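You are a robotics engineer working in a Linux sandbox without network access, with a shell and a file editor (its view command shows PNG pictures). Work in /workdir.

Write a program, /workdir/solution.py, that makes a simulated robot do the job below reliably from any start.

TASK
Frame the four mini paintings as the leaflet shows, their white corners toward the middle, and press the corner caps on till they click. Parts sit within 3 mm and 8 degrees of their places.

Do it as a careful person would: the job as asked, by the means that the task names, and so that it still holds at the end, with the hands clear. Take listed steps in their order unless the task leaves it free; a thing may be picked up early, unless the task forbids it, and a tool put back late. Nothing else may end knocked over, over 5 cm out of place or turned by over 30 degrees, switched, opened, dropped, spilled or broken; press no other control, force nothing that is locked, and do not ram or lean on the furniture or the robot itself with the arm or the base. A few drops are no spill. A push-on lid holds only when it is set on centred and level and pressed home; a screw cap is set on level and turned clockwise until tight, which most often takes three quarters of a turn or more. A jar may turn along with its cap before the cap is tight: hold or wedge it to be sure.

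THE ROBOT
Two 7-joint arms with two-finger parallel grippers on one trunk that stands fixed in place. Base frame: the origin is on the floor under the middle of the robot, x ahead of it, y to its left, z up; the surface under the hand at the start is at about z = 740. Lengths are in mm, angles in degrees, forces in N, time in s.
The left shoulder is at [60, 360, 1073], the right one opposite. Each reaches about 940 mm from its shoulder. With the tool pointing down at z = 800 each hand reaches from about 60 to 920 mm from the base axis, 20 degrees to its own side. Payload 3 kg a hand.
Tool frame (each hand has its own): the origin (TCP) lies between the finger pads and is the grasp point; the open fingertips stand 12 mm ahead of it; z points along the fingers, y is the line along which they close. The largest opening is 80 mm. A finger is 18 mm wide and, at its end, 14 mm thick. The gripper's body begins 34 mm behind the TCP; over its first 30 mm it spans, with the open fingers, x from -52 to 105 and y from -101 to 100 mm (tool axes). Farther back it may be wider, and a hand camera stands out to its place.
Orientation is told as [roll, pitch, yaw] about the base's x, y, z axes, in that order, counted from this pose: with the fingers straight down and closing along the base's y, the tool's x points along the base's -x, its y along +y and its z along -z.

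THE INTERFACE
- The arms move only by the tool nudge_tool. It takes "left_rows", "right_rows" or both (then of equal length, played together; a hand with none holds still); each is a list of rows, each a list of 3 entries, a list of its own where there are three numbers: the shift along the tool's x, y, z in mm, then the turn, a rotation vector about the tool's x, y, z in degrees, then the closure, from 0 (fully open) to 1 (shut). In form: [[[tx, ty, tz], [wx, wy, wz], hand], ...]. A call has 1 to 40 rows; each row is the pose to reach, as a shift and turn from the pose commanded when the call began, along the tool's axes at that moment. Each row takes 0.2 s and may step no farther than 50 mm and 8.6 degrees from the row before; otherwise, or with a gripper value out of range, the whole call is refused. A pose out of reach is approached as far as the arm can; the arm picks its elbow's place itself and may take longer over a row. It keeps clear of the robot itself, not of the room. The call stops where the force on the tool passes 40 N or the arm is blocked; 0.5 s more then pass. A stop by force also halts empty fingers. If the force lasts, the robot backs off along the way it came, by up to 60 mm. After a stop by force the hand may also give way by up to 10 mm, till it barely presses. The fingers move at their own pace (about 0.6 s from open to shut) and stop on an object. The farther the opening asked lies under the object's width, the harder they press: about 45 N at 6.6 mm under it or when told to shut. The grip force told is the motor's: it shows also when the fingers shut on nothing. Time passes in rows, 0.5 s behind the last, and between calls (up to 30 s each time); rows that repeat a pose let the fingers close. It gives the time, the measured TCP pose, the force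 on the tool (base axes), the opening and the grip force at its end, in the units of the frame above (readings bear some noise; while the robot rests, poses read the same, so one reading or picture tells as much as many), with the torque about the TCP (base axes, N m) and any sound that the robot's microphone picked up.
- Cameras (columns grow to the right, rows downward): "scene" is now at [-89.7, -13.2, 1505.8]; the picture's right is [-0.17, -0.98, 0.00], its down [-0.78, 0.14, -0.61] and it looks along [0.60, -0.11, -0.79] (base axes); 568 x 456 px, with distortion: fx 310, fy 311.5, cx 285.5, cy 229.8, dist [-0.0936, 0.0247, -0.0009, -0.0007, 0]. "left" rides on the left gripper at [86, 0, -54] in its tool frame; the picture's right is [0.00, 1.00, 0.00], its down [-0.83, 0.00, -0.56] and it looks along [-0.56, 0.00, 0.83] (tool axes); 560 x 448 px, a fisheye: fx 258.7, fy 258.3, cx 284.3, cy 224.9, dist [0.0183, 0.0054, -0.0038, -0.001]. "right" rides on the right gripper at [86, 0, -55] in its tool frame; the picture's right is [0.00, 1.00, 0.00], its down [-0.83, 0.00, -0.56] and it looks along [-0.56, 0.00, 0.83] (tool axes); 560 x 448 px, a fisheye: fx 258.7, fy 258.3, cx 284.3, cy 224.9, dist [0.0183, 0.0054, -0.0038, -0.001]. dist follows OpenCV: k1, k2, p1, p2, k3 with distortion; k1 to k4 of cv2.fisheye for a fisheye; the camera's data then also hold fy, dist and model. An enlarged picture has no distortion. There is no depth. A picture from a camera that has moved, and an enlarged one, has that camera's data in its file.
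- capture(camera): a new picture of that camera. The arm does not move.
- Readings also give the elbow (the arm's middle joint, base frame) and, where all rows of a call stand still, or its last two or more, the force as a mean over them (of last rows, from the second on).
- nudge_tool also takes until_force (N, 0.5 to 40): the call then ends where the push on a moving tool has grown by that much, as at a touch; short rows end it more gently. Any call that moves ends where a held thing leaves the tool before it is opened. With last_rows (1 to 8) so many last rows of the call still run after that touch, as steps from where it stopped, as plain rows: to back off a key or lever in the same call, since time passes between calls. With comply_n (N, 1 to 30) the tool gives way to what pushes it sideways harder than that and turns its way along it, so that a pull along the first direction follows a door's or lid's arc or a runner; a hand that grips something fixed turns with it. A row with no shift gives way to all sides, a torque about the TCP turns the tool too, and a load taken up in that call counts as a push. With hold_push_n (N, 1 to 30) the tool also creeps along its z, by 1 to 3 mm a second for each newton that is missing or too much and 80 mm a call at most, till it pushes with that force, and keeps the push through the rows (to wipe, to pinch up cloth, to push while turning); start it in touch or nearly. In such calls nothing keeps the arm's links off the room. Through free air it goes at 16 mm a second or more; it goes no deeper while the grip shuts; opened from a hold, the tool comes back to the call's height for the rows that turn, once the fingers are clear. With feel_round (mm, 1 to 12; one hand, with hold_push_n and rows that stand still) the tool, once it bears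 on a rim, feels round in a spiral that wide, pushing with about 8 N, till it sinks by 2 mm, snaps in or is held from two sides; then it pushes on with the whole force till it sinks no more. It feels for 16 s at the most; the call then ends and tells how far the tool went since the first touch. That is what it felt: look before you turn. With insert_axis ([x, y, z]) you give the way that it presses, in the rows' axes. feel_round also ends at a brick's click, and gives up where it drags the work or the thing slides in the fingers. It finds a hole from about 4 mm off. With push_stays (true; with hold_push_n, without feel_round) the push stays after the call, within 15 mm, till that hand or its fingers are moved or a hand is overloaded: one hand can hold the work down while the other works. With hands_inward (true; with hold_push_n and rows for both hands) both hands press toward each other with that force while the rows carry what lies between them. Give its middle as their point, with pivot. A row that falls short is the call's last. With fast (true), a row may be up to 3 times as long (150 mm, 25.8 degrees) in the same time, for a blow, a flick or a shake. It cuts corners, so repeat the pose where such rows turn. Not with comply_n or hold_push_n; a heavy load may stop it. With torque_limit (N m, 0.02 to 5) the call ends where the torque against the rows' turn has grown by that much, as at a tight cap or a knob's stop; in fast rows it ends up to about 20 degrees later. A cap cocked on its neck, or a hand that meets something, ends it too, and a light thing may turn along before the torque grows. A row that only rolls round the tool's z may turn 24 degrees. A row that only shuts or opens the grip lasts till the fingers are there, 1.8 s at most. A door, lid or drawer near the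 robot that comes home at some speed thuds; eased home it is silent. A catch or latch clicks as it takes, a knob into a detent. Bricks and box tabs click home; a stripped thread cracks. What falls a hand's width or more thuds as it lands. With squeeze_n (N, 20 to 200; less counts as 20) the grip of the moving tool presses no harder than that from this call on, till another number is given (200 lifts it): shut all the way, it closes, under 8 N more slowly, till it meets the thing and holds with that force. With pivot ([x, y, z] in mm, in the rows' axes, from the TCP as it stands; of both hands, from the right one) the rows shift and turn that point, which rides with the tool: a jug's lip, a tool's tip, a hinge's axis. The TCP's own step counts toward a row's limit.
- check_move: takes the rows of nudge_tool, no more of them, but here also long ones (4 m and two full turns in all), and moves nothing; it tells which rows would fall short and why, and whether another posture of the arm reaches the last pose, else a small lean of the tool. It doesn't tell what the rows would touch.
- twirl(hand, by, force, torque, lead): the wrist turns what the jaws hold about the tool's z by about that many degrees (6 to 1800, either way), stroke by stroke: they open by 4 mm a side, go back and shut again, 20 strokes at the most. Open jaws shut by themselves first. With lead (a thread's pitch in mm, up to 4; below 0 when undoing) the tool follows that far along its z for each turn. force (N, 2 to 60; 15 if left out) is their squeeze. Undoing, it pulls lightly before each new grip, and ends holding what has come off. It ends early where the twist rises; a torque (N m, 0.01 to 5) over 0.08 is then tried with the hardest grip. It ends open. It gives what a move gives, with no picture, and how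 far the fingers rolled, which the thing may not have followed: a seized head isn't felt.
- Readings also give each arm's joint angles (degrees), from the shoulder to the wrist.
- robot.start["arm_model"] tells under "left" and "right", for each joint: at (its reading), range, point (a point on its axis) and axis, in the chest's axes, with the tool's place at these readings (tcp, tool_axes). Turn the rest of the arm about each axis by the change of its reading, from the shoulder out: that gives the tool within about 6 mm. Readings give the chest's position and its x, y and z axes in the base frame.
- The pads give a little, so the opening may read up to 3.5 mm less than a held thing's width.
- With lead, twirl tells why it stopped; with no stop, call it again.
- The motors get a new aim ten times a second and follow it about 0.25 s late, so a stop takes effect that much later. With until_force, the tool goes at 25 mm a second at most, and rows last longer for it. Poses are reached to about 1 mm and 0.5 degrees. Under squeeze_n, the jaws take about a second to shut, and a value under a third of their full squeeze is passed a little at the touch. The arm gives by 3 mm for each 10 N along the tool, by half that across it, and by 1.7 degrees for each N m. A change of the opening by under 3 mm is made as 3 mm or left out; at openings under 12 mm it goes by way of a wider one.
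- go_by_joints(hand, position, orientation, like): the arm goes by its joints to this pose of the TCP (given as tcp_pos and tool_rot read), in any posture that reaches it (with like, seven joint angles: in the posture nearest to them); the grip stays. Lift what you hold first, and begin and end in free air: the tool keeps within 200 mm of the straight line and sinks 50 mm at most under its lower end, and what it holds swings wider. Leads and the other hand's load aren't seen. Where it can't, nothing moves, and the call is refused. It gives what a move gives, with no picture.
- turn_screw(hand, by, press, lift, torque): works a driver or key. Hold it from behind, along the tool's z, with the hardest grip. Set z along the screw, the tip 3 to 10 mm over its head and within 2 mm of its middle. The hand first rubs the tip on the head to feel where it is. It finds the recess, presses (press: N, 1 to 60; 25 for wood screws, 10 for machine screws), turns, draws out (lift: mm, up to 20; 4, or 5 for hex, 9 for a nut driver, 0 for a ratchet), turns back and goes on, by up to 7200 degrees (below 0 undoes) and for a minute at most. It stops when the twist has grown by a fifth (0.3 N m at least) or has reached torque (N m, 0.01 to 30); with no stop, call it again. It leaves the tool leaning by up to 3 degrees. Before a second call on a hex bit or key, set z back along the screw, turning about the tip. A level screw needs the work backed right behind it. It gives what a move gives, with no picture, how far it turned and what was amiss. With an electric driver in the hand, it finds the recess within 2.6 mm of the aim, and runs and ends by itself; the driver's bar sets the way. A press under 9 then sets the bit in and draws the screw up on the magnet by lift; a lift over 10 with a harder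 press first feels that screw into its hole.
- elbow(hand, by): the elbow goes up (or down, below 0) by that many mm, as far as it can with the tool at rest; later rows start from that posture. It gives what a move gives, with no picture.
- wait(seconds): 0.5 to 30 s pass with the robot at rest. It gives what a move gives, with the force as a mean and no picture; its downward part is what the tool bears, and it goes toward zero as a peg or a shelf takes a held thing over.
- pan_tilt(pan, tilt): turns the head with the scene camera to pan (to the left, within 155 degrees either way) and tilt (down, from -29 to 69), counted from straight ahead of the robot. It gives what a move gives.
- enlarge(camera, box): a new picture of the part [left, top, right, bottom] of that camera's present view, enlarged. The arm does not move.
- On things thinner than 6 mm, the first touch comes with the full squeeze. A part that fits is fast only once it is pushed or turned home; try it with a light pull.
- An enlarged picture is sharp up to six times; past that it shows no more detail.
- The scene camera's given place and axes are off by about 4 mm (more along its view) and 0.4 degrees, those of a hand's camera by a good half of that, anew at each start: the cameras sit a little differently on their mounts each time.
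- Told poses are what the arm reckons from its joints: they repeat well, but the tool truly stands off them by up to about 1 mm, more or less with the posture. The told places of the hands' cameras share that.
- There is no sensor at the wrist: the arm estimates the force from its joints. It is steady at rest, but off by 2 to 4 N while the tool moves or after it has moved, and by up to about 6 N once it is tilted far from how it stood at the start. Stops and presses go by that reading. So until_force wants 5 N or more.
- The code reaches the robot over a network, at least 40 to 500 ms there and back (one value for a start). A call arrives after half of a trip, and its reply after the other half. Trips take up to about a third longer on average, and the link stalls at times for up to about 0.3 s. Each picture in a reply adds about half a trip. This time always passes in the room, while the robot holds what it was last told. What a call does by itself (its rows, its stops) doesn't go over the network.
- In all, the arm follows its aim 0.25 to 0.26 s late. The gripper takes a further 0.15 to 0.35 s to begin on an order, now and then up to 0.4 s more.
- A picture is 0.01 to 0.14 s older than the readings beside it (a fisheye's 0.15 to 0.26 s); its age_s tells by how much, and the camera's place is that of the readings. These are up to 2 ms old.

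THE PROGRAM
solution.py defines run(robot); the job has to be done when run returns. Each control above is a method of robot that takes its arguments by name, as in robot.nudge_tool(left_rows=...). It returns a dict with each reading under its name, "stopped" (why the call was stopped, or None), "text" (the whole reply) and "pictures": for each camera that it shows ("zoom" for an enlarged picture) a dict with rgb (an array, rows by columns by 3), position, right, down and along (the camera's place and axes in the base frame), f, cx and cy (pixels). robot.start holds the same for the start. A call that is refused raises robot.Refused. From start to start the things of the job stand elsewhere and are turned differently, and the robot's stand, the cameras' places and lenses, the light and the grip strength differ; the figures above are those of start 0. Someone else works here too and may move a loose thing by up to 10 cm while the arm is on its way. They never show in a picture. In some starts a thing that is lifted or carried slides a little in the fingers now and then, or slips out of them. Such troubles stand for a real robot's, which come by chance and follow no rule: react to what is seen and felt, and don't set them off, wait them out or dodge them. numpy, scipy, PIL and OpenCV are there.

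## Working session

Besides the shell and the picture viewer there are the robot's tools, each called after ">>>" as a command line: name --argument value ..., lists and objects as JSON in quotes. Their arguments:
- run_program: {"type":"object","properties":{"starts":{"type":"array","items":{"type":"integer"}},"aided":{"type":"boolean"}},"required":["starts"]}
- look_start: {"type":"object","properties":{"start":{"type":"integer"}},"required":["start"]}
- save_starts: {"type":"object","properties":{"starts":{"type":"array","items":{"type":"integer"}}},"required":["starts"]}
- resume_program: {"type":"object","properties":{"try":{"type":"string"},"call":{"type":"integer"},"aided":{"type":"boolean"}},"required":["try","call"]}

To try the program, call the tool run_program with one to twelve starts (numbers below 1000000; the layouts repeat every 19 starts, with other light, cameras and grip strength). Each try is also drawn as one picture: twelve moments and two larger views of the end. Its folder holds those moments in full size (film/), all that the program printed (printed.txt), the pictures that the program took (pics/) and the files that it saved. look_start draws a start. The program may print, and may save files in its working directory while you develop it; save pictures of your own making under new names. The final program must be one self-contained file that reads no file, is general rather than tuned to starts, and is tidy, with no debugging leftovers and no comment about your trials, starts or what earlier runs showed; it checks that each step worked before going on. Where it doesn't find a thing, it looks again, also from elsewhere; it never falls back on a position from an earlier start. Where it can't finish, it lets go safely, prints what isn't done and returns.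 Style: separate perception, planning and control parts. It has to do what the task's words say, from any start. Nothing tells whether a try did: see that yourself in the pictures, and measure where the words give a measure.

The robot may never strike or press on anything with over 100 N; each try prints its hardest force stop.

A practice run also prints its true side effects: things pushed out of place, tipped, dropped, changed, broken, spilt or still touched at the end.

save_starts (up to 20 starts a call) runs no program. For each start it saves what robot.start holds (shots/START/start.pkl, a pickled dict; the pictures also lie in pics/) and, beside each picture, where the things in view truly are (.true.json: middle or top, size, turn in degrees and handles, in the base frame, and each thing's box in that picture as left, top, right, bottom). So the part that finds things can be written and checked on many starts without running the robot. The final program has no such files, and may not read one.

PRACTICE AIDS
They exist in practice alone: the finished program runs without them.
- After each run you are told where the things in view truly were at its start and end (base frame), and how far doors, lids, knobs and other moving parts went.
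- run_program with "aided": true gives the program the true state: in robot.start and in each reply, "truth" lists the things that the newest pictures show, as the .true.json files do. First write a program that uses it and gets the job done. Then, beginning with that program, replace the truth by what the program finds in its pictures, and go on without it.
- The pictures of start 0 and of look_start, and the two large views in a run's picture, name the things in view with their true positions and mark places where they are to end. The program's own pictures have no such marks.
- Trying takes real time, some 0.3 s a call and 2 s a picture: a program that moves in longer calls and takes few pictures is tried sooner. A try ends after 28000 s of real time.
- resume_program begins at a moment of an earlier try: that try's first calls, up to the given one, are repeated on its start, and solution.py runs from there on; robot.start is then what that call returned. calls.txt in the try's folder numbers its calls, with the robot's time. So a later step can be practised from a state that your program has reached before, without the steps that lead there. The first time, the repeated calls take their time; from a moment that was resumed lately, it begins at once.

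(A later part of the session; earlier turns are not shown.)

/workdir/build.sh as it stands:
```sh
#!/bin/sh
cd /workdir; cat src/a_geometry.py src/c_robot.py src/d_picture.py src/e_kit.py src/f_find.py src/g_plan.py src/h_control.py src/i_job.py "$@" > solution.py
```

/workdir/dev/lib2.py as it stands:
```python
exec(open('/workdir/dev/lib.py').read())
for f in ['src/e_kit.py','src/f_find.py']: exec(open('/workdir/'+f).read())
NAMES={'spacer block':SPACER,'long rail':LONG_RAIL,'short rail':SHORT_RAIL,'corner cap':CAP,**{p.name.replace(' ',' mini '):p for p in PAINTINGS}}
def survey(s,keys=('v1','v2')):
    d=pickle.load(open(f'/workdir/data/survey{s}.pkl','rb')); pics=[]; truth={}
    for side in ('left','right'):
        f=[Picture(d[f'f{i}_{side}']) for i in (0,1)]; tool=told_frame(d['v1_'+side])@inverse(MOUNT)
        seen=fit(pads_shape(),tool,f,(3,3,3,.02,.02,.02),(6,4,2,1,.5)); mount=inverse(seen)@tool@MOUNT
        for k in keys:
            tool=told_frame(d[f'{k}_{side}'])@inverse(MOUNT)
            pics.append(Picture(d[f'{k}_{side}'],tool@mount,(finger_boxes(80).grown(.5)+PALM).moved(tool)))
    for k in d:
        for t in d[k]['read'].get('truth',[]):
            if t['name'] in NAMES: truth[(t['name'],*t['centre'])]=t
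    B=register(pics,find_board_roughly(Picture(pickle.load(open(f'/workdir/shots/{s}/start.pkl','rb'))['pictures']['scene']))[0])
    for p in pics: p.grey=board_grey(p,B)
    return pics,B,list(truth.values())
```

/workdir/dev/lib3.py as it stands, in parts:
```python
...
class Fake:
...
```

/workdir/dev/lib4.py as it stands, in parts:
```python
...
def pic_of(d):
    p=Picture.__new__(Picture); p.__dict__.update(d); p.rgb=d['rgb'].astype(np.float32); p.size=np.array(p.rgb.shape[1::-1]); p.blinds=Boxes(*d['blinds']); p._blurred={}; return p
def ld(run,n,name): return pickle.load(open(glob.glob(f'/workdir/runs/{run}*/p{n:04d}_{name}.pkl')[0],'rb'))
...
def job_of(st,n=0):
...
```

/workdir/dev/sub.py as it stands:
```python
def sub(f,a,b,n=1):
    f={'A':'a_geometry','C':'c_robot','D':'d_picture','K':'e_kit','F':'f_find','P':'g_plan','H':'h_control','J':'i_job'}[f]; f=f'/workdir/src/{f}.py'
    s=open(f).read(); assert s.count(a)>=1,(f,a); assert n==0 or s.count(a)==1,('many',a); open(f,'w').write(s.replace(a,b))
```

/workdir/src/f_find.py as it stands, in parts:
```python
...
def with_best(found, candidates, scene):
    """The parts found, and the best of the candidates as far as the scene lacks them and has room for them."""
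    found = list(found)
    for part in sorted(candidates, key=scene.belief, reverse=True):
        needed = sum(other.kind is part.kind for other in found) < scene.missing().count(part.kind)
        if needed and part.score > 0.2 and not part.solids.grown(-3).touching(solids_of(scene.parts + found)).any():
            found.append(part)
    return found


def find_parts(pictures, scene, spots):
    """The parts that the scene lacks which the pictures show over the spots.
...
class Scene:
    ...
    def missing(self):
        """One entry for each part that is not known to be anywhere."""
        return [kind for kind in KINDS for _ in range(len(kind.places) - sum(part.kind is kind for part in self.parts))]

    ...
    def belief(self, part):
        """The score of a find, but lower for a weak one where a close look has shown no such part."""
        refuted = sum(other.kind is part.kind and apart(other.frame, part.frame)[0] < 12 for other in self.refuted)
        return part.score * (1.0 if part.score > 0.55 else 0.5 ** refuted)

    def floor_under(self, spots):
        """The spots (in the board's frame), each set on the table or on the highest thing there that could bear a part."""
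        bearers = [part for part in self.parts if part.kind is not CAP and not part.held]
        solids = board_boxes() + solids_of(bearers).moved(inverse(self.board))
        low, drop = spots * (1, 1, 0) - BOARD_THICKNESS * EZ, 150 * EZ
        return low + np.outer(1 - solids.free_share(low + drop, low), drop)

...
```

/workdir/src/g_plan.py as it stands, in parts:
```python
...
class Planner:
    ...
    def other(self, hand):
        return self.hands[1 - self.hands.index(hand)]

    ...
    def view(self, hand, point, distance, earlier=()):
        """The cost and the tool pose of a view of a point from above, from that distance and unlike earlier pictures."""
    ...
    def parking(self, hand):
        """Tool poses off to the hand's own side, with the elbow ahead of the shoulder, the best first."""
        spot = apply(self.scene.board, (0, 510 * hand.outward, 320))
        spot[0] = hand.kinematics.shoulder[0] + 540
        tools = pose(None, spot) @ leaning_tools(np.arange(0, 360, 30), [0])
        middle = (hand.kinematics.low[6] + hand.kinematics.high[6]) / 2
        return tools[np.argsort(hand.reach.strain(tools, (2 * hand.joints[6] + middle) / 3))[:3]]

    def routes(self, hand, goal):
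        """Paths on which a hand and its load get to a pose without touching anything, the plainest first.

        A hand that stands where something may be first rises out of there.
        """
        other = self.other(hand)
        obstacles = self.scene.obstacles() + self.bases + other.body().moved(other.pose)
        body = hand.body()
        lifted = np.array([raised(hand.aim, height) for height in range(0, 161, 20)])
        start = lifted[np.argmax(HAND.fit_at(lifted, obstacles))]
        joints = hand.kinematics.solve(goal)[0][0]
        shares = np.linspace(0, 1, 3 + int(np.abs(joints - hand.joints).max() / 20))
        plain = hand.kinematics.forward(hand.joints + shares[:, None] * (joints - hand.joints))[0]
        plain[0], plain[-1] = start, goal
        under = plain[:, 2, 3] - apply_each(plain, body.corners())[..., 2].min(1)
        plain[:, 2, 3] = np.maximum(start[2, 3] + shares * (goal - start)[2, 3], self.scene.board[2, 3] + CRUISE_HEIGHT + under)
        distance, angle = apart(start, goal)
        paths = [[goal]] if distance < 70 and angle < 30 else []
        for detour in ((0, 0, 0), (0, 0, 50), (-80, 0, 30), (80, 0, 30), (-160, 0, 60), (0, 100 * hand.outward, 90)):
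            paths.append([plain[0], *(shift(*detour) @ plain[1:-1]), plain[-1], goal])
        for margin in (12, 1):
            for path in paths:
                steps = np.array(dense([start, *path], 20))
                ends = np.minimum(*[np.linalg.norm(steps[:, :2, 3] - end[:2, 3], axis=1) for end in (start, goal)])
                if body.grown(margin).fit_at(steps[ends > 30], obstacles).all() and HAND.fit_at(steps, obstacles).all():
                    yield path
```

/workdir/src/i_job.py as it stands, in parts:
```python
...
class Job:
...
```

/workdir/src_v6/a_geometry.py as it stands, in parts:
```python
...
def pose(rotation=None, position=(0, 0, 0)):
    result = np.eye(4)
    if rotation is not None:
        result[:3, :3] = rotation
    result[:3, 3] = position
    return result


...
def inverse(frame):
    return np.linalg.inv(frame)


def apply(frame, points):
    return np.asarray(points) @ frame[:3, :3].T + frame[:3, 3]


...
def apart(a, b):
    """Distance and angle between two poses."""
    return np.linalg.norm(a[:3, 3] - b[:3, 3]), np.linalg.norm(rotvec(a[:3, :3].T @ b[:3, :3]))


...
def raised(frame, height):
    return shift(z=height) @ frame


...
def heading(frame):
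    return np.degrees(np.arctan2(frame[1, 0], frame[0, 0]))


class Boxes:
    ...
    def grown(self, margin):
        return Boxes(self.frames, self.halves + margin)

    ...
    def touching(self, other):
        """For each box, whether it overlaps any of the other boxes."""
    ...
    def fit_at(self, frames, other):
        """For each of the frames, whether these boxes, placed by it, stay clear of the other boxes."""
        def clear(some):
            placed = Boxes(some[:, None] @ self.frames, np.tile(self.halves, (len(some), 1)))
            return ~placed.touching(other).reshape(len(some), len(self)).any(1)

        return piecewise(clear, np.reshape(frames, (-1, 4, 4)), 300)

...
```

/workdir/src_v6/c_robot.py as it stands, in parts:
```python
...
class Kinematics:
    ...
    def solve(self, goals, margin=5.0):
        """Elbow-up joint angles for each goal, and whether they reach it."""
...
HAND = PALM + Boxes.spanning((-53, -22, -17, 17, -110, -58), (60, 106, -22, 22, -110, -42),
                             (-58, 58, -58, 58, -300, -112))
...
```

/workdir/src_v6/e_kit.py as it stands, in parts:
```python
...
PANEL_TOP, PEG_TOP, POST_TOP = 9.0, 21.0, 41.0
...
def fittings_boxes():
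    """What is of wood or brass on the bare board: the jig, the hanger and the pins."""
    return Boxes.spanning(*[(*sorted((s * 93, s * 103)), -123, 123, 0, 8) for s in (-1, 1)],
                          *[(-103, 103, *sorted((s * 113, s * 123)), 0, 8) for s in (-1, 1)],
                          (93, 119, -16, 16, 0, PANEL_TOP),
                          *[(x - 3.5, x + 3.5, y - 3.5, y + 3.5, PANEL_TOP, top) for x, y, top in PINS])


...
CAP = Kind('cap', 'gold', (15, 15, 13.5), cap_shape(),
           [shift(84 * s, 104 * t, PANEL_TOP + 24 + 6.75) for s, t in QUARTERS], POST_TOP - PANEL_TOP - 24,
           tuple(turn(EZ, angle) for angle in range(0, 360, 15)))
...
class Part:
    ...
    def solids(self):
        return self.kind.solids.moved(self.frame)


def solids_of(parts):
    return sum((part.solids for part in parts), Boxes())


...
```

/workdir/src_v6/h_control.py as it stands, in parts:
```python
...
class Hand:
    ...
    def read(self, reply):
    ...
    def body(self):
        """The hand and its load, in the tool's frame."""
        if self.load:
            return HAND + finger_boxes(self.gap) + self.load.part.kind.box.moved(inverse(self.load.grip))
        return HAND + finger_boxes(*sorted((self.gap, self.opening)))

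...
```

```bash
cd /workdir; cat > /tmp/ed2.py <<'E'
exec(open('/workdir/dev/sub.py').read())
sub('P','''        lifted = np.array([raised(hand.aim, height) for height in range(0, 161, 20)])
        start = lifted[np.argmax(HAND.fit_at(lifted, obstacles))]
''','''        lift = 20 * np.argmax(HAND.fit_at(np.array([raised(hand.aim, 20 * k) for k in range(9)]), obstacles))
        start = raised(hand.aim, lift)
''')
sub('P','''if distance < 70 and angle < 30 else []''','''if distance < 70 and angle < 30 and not lift else []''')
E
python3 /tmp/ed2.py; cat dev/lib3.py | head -40; ls shots | wc -l; ls shots | tr '\n' ' '; sed -n 1,30p dev/dbg.py; sed -n 73,90p dev/dbg.py; sed -n 104,140p dev/dbg.py
```

```text
exec(open('/workdir/dev/lib2.py').read())
for f in ['g_plan','h_control','i_job']: exec(open(f'/workdir/src/{f}.py').read())
class Fake:
    def __init__(s,n): s.start=pickle.load(open(f'/workdir/shots/{n}/start.pkl','rb'))
22
0 1 10 11 12 13 14 15 16 17 18 2 3 4 42 43 47 5 6 7 8 9 

import pickle,time,os,traceback
np.set_printoptions(suppress=True,linewidth=200,precision=1)
LOG=open('log.txt','w'); G=dict(clock=0,n=0,truth=[],job=None,k=0)
def log(*a):
    print(f"{G['clock']:6.1f} #{G['n']}",*a,file=LOG); LOG.flush()
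class Proxy:
    def __init__(s,r): s._r=r; s.start=r.start; s.Refused=r.Refused
    def __getattr__(s,name):
        f=getattr(s._r,name)
        def g(**kw):
            G['n']+=1
            try: o=f(**kw)
            except s.Refused as e: log('REFUSED',name,e); raise
            G['clock']=o.get('clock',G['clock']); G['last']=o
            if o.get('truth'): G['truth']=o['truth']['things'] if isinstance(o['truth'],dict) else o['truth']
            if name=='check_move' and 'every row is in reach' not in o['text']: log('   check:',o['text'][:300].replace('\n',' | '))
            if name in('elbow','go_by_joints','pan_tilt'): log('   ',name,kw)
            return o
        return g
_play=Hand.play
def play(self,path,**kw):
    r=_play(self,path,**kw); o=G['last']; k=self.side
    extra=[l for l in o['text'].split('\n') if not l.startswith(('left_','right_','chest','head pan','clock','left joints','right joints'))]
    log('     ',k[0],'n',len(path),'to',path[-1][:3,3],'err',(self.pose-path[-1])[:3,3],round(apart(self.pose,path[-1])[1],1),'F',o[k+'_contact_force'],'gap',self.gap,'q',self.joints.round().astype(int),{k:v for k,v in kw.items() if k!='insert_axis'} or '',(r or '').replace('the force on the tool changed by as much as was asked','TOUCH').split('; the commanded')[0],extra or '')
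    return r
Hand.play=play
def draw(pic,items,gamma=0.7):
    im=(255*(pic.rgb[...,::-1]/255.)**gamma).astype(np.uint8).copy()
wrap(Job,'fetch',before=lambda s,p:(log('FETCH',p.kind.name,where(p.frame)),dump('state',state())))
wrap(Job,'survey',lambda r,s,*a:[log('board',s.scene.board[:3,3],round(heading(s.scene.board),2),'mounts',[(inverse(h.told_mount)@h.mount)[:3,3] for h in s.hands])],before=lambda s,*a:log('SURVEY',a))
def _fp(r,pics,sc,spots):
    for p in r: log('  found',p.kind.name,f'{p.score:.2f}',where(p.frame),near_truth(p.frame))
    dump('find',([bare(p) for p in pics],state(),spots)); dump('truth',G['truth'])
wrap(M,'find_parts',_fp)
def _ex(r,part,pics,sc):
    board,occ=sc.board,sc.screens(part)
    log('  examine',f'{r.score:.2f}',where(r.frame),'moved',(r.frame-part.frame)[:3,3],keep('ex',pics[-1],[(r.kind.shape,r.frame,occ)]),near_truth(r.frame))
    dump('ex',(part.kind.name,part.frame,[bare(p) for p in pics],board,bx(occ),G['truth'])); dump('exs',(sc.parts.index(part),state()))
wrap(M,'examine',_ex)
def _mg(r,kind,tool,grip,pics):
    d=inverse(tool)@(tool@inverse(r[0])); d0=inverse(grip)
    log('  grip',f'{r[1]:.2f}','slid',(d-d0)[:3,3],rotvec(d@grip),near_truth(tool@inverse(r[0]))); G['held']=(kind.shape,tool@inverse(r[0])); G['pics']=pics
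    dump('grip',(kind.name,tool,grip,[bare(p) for p in pics],G['job'].scene.board,G['truth']))
wrap(M,'measure_grip',_mg)
def _fpo(r,tip,pics,occ): log('  post',f'{r[1]:.2f}',(r[0]-tip)[:3,3],keep('post',pics[-1],[(POST_TIP,r[0],occ)])); G['post']=(POST_TIP,r[0],occ); dump('post',(tip,[bare(p) for p in pics],bx(occ)))
wrap(M,'find_post',_fpo)
wrap(Scene,'seat',lambda r,s,p,*a:log('PLACED',p.kind.name,where(p.frame)))
wrap(Job,'spread',before=lambda *a:log('SPREAD'))
def _lim(s):
    if G['clock']>G.get('limit',1600): raise Unfinished('dev time limit')
wrap(Job,'advance',before=_lim)
wrap(Job,'press_home',before=lambda *a:log('PRESS HOME'))
wrap(Job,'hand_over',before=lambda *a:log('HANDOVER'))
wrap(Job,'set_down',before=lambda *a:log('SETDOWN'))
wrap(Job,'search_near',before=lambda *a:log('SEARCH NEAR'))
def _b0(s,h,*a): G['b0']=G['job'].scene.board
wrap(Job,'anchor',lambda r,s,p:log('  anchor',(s.scene.board-G['b0'])[:3,3]),_b0)
def run(robot):
    t0=time.process_time()
    job=G['job']=Job(Proxy(robot))
    try: job.do()
    except Exception:
        log('CRASH',traceback.format_exc()); print('CRASH',traceback.format_exc()[-600:])
    log('END cpu',round(time.process_time()-t0),'maxrss',__import__('resource').getrusage(0).ru_maxrss//1024)
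    txt=open('log.txt').read()
    print('placed',txt.count('PLACED'),'setbacks',txt.count('SETBACK'),'clock',G['clock'])
```

>>> save_starts --starts '[128,1001,1002,1003,1004,1005,1006,1007,1008,1009,1010,1011,1012,1013,1014,1015,1016,1017,1018,1019]'

```text
shots/128: start.pkl, pics/000_scene.true.json, pics/000_right.true.json, pics/000_left.true.json
shots/1001: start.pkl, pics/000_scene.true.json, pics/000_right.true.json, pics/000_left.true.json
shots/1002: start.pkl, pics/000_scene.true.json, pics/000_right.true.json, pics/000_left.true.json
shots/1003: start.pkl, pics/000_scene.true.json, pics/000_right.true.json, pics/000_left.true.json
shots/1004: start.pkl, pics/000_scene.true.json, pics/000_right.true.json, pics/000_left.true.json
shots/1005: start.pkl, pics/000_scene.true.json, pics/000_right.true.json, pics/000_left.true.json
shots/1006: start.pkl, pics/000_scene.true.json, pics/000_right.true.json, pics/000_left.true.json
shots/1007: start.pkl, pics/000_scene.true.json, pics/000_right.true.json, pics/000_left.true.json
shots/1008: start.pkl, pics/000_scene.true.json, pics/000_right.true.json, pics/000_left.true.json
shots/1009: start.pkl, pics/000_scene.true.json, pics/000_right.true.json, pics/000_left.true.json
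shots/1010: start.pkl, pics/000_scene.true.json, pics/000_right.true.json, pics/000_left.true.json
shots/1011: start.pkl, pics/000_scene.true.json, pics/000_right.true.json, pics/000_left.true.json
shots/1012: start.pkl, pics/000_scene.true.json, pics/000_right.true.json, pics/000_left.true.json
shots/1013: start.pkl, pics/000_scene.true.json, pics/000_right.true.json, pics/000_left.true.json
shots/1014: start.pkl, pics/000_scene.true.json, pics/000_right.true.json, pics/000_left.true.json
shots/1015: start.pkl, pics/000_scene.true.json, pics/000_right.true.json, pics/000_left.true.json
shots/1016: start.pkl, pics/000_scene.true.json, pics/000_right.true.json, pics/000_left.true.json
shots/1017: start.pkl, pics/000_scene.true.json, pics/000_right.true.json, pics/000_left.true.json
shots/1018: start.pkl, pics/000_scene.true.json, pics/000_right.true.json, pics/000_left.true.json
shots/1019: start.pkl, pics/000_scene.true.json, pics/000_right.true.json, pics/000_left.true.json
```

```bash
cd /workdir; cat > dev/t_start.py <<'E'
import sys
exec(open('/workdir/dev/lib4.py').read())
np.set_printoptions(suppress=True,linewidth=200,precision=0)
for n in map(int,sys.argv[1:]):
    job=Job(Fake(n)); P=job.planner; out=[]
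    l,r=job.hands
    def nroutes(h,g): return len(list(itertools.islice(P.routes(h,g),4)))
    a=[nroutes(r,g) for g in P.parking(r)]
    g=P.parking(r)[0]; r.pose=r.aim=g; r.joints=r.kinematics.solve(g)[0][0]
    cost,tool=P.view(l,apply(job.scene.board,(-110,150,5)),300)
    b=nroutes(l,tool); c=[nroutes(l,g) for g in P.parking(l)]
    j=Job(Fake(n))
    print(n,'board',job.scene.board[:3,3],round(heading(job.scene.board)),'L',apply(inverse(job.scene.board),j.hands[0].pose[:3,3]),'R',apply(inverse(job.scene.board),j.hands[1].pose[:3,3]),a,b,c,flush=True)
E
OMP_NUM_THREADS=1 python3 dev/t_start.py 128 $(seq 1001 1019) $(seq 0 18) 42 43 47
```

```text
128 board [445. 115. 758.] 0 L [-34. 252. 262.] R [ 244. -149.  252.] [0, 0, 0] 4 [4, 4, 4]
1001 board [550. 115. 758.] 0 L [-136.  245.  279.] R [ -26. -238.  299.] [4, 4, 4] 4 [4, 4, 4]
1002 board [445. 110. 758.] 0 L [-46. 272. 249.] R [  89. -138.  245.] [4, 4, 4] 4 [4, 4, 4]
1003 board [500. 120. 758.] 0 L [-37. 198. 282.] R [ 129. -334.  339.] [4, 4, 4] 4 [4, 4, 4]
1004 board [540.  15. 758.] 0 L [-25. 199. 301.] R [  73. -202.  270.] [4, 4, 4] 4 [4, 4, 4]
1005 board [440.  65. 758.] 0 L [ 76. 179. 271.] R [ 131. -210.  330.] [4, 4, 4] 4 [4, 4, 4]
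1006 board [705. -15. 758.] 0 L [-241.  237.  304.] R [-148. -230.  244.] [4, 4, 4] 4 [4, 4, 4]
1007 board [505. -80. 758.] 0 L [157. 304. 275.] R [  37. -257.  263.] [4, 4, 4] 4 [4, 4, 4]
1008 board [495.  70. 758.] 0 L [-37. 213. 249.] R [ -16. -152.  243.] [4, 4, 4] 4 [4, 4, 4]
1009 board [450.  20. 758.] 0 L [ 56. 213. 324.] R [  57. -259.  290.] [4, 4, 4] 4 [4, 4, 4]
1010 board [500. -75. 758.] 0 L [111. 109. 254.] R [ -35. -320.  321.] [4, 4, 4] 4 [4, 4, 4]
1011 board [450. -20. 758.] 0 L [135. 192. 331.] R [  65. -228.  243.] [4, 4, 4] 4 [4, 4, 4]
1012 board [595.  65. 758.] 0 L [ 20. 231. 317.] R [  51. -325.  303.] [4, 4, 4] 4 [4, 4, 4]
1013 board [700. -25. 758.] 0 L [-222.  216.  265.] R [ -81. -240.  313.] [4, 4, 4] 4 [4, 4, 4]
1014 board [505.  20. 758.] 0 L [-15. 146. 297.] R [ -23. -236.  259.] [4, 4, 4] 4 [4, 4, 4]
1015 board [445.  70. 758.] 0 L [ 80. 172. 313.] R [ 130. -307.  268.] [4, 4, 4] 4 [4, 4, 4]
1016 board [460.  75. 758.] 0 L [126. 178. 304.] R [  44. -264.  257.] [4, 4, 4] 4 [4, 4, 4]
1017 board [495. -20. 758.] 0 L [171. 232. 271.] R [  89. -278.  276.] [4, 4, 4] 4 [4, 3, 4]
1018 board [505.  70. 758.] 0 L [-73. 274. 340.] R [  54. -177.  283.] [4, 4, 4] 4 [4, 4, 4]
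1019 board [440. -30. 758.] 0 L [109. 156. 313.] R [   8. -247.  285.] [4, 4, 4] 4 [4, 4, 4]
0 board [500. -85. 758.] 0 L [ 38. 282. 338.] R [ -25. -156.  317.] [4, 4, 4] 4 [4, 4, 4]
1 board [495.  65. 758.] 0 L [-72. 304. 246.] R [ -15. -134.  239.] [4, 4, 4] 4 [4, 4, 4]
2 board [455.  25. 758.] 0 L [ 65. 130. 339.] R [  92. -345.  299.] [4, 4, 4] 4 [4, 4, 4]
3 board [485. -80. 758.] 0 L [ -5. 153. 280.] R [  20. -362.  335.] [4, 4, 4] 4 [4, 4, 4]
4 board [445. -25. 758.] 0 L [175. 267. 288.] R [  27. -249.  248.] [4, 4, 4] 4 [4, 4, 4]
5 board [605.  70. 758.] 0 L [-84. 220. 268.] R [ -19. -236.  297.] [4, 4, 4] 4 [4, 4, 4]
6 board [690. -40. 758.] 0 L [-200.  252.  280.] R [-154. -121.  274.] [4, 4, 4] 4 [4, 4, 4]
7 board [490.  15. 758.] 0 L [161. 229. 236.] R [  16. -207.  288.] [4, 4, 4] 4 [4, 4, 4]
8 board [445.  65. 758.] 0 L [ 58. 146. 268.] R [ 112. -305.  247.] [4, 4, 4] 4 [4, 4, 4]
9 board [450.  70. 758.] 0 L [119. 200. 328.] R [ 203. -234.  337.] [4, 4, 4] 4 [4, 4, 4]
10 board [495. -25. 758.] 0 L [-15.  94. 262.] R [ -59. -262.  291.] [4, 4, 4] 4 [4, 4, 4]
11 board [485.  70. 758.] 0 L [115. 256. 259.] R [  18. -182.  313.] [4, 4, 4] 4 [4, 4, 4]
12 board [450. -35. 758.] 0 L [153. 204. 340.] R [ 118. -298.  324.] [4, 4, 4] 4 [4, 4, 4]
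13 board [545. 120. 758.] 0 L [-80. 180. 249.] R [ 118. -145.  301.] [4, 4, 4] 4 [4, 4, 4]
14 board [435. 115. 758.] 0 L [-44. 263. 303.] R [ -26. -149.  326.] [4, 4, 4] 4 [4, 4, 4]
15 board [495. 125. 758.] 0 L [-34. 144. 255.] R [  76. -293.  342.] [4, 4, 4] 4 [4, 4, 4]
16 board [560.  15. 758.] 0 L [ -6. 328. 332.] R [  62. -182.  264.] [4, 4, 4] 4 [4, 4, 4]
17 board [445.  65. 758.] 0 L [ 26. 199. 308.] R [ 126. -182.  328.] [4, 4, 4] 4 [4, 4, 4]
18 board [690. -25. 758.] 0 L [-68. 331. 251.] R [-143. -187.  334.] [4, 4, 4] 4 [4, 4, 4]
42 board [450. -25. 758.] 0 L [124. 148. 312.] R [  95. -283.  268.] [4, 4, 4] 4 [4, 4, 4]
43 board [600.  55. 758.] 0 L [ -1. 218. 315.] R [ -59. -301.  314.] [4, 4, 4] 4 [4, 4, 4]
47 board [445.  80. 758.] 0 L [ 68. 182. 318.] R [ 190. -255.  329.] [4, 4, 4] 4 [4, 4, 4]
```

```bash
cd /workdir; cat > dev/t_find2.py <<'E'
import sys
exec(open('/workdir/dev/lib4.py').read())
np.set_printoptions(suppress=True,linewidth=200,precision=1)
for run,ns in (('024_start131',(52,55)),('024_start128',(117,131,144,171,174,232,242))):
    for n in ns:
        pics,st,spots=ld(run,n,'find'); job=job_of(st); sc=job.scene
        pics=[pic_of(p) for p in pics]; spots=sc.floor_under(spots)
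        print(run,n,[k.name for k in sc.missing()],[(p.kind.name,round(p.score,2),apply(inverse(sc.board),p.frame[:3,3])) for p in find_parts(pics,sc,spots) if p.kind is CAP],flush=True)
E
OMP_NUM_THREADS=1 python3 dev/t_find2.py
```

```text
024_start131 52 ['cap'] [('cap', np.float64(0.52), array([-51.9,  58.6,  15.7]))]
024_start131 55 ['cap'] [('cap', np.float64(0.54), array([-47.5,  58.1,  15.8]))]
024_start128 117 ['pink painting', 'long rail', 'long rail', 'cap'] [('cap', np.float64(0.52), array([104.5,  -3.3,  15.7]))]
024_start128 131 ['pink painting', 'long rail', 'long rail', 'cap'] [('cap', np.float64(0.49), array([99.8,  1.7, 15.8]))]
024_start128 144 ['pink painting', 'long rail', 'long rail', 'cap'] [('cap', np.float64(0.52), array([107.3,   2.3,  15.8]))]
024_start128 171 ['pink painting', 'long rail', 'long rail', 'cap'] [('cap', np.float64(0.44), array([ 96.3, 141.4,   6.8]))]
024_start128 174 ['pink painting', 'long rail', 'long rail', 'cap'] [('cap', np.float64(0.58), array([100.5,   1. ,  15.7]))]
024_start128 232 ['long rail', 'long rail', 'cap'] [('cap', np.float64(0.6), array([100.2,   4.6,  15.7]))]
024_start128 242 ['long rail', 'long rail', 'cap'] [('cap', np.float64(0.52), array([103.5,   2.7,  15.8]))]
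```

```bash
cd /workdir; cat > /tmp/ed3.py <<'E'
exec(open('/workdir/dev/sub.py').read())
sub('P','np.argmax(HAND.fit_at(np.array([raised(hand.aim, 20 * k)','np.argmax(body.fit_at(np.array([raised(hand.aim, 20 * k)')
sub('F','''        """The score of a find, but lower for a weak one where a close look has shown no such part."""
        refuted = sum(other.kind is part.kind and apart(other.frame, part.frame)[0] < 12 for other in self.refuted)
        return part.score * (1.0 if part.score > 0.55 else 0.5 ** refuted)
''','''        """The score of a find, halved for each close look that has shown no such part there. A clear find is spared twice."""
        refuted = sum(other.kind is part.kind and apart(other.frame, part.frame)[0] < 12 for other in self.refuted)
        return part.score * 0.5 ** max(refuted - 2 * (part.score > 0.62), 0)
''')
sub('F','''        if needed and part.score > 0.2 and not part.solids.grown(-3).touching(solids_of(scene.parts + found)).any():
''','''        likely = part.score > 0.2 and scene.belief(part) > 0.06
        if needed and likely and not part.solids.grown(-3).touching(solids_of(scene.parts + found)).any():
''')
sub('K','''                          (93, 119, -16, 16, 0, PANEL_TOP),
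''','''                          (93, 119, -16, 16, 0, PANEL_TOP + 8),
''')
sub('K','''"""What is of wood or brass on the bare board: the jig, the hanger and the pins."""''','''"""What is of wood or brass on the bare board: the jig, the hanger with some room over it, and the pins."""''')
E
python3 /tmp/ed3.py; OMP_NUM_THREADS=1 python3 dev/t_start.py 128 1017 4 9 & OMP_NUM_THREADS=1 python3 dev/t_find2.py; wait
```

```text
024_start131 52 ['cap'] [('cap', np.float64(0.52), array([-51.9,  58.6,  15.7]))]
024_start131 55 ['cap'] [('cap', np.float64(0.54), array([-47.5,  58.1,  15.8]))]
128 board [445. 115. 758.] 0 L [-34. 252. 262.] R [ 244. -149.  252.] [4, 4, 4] 4 [4, 4, 4]
024_start128 117 ['pink painting', 'long rail', 'long rail', 'cap'] [('cap', np.float64(0.23), array([101.1, -16. ,   6.8]))]
1017 board [495. -20. 758.] 0 L [171. 232. 271.] R [  89. -278.  276.] [4, 4, 4] 4 [4, 4, 4]
4 board [445. -25. 758.] 0 L [175. 267. 288.] R [  27. -249.  248.] [4, 4, 4] 4 [4, 4, 4]
024_start128 131 ['pink painting', 'long rail', 'long rail', 'cap'] [('cap', np.float64(0.37), array([93. ,  0. , 15.8]))]
9 board [450.  70. 758.] 0 L [119. 200. 328.] R [ 203. -234.  337.] [4, 4, 4] 4 [4, 4, 4]
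024_start128 144 ['pink painting', 'long rail', 'long rail', 'cap'] []
024_start128 171 ['pink painting', 'long rail', 'long rail', 'cap'] [('cap', np.float64(0.44), array([ 96.3, 141.4,   6.8]))]
024_start128 174 ['pink painting', 'long rail', 'long rail', 'cap'] []
024_start128 232 ['long rail', 'long rail', 'cap'] [('cap', np.float64(0.3), array([102.1,  16. ,  15.7]))]
024_start128 242 ['long rail', 'long rail', 'cap'] [('cap', np.float64(0.22), array([  89. , -108. ,   15.8]))]
```

```bash
cd /workdir; sed -i "s/G.get('limit',1600)/G.get('limit',1250)/" dev/dbg.py; ./build.sh; awk 'length>124{print FILENAME": "FNR": "length}' src/*.py; python3 -m pyflakes solution.py 2>/dev/null | head; ./build.sh dev/dbg.py; python3 -c "import solution"; rm -rf src_v7; cp -r src src_v7; df -h /workdir | tail -1; du -sh runs
```

```text
src/f_find.py: 85: 125
src/f_find.py: 363: 125
src/f_find.py: 616: 125
src/f_find.py: 646: 126
src/g_plan.py: 431: 128
/dev/vda        252G   12G   71G  14% /
8.8G	runs
```

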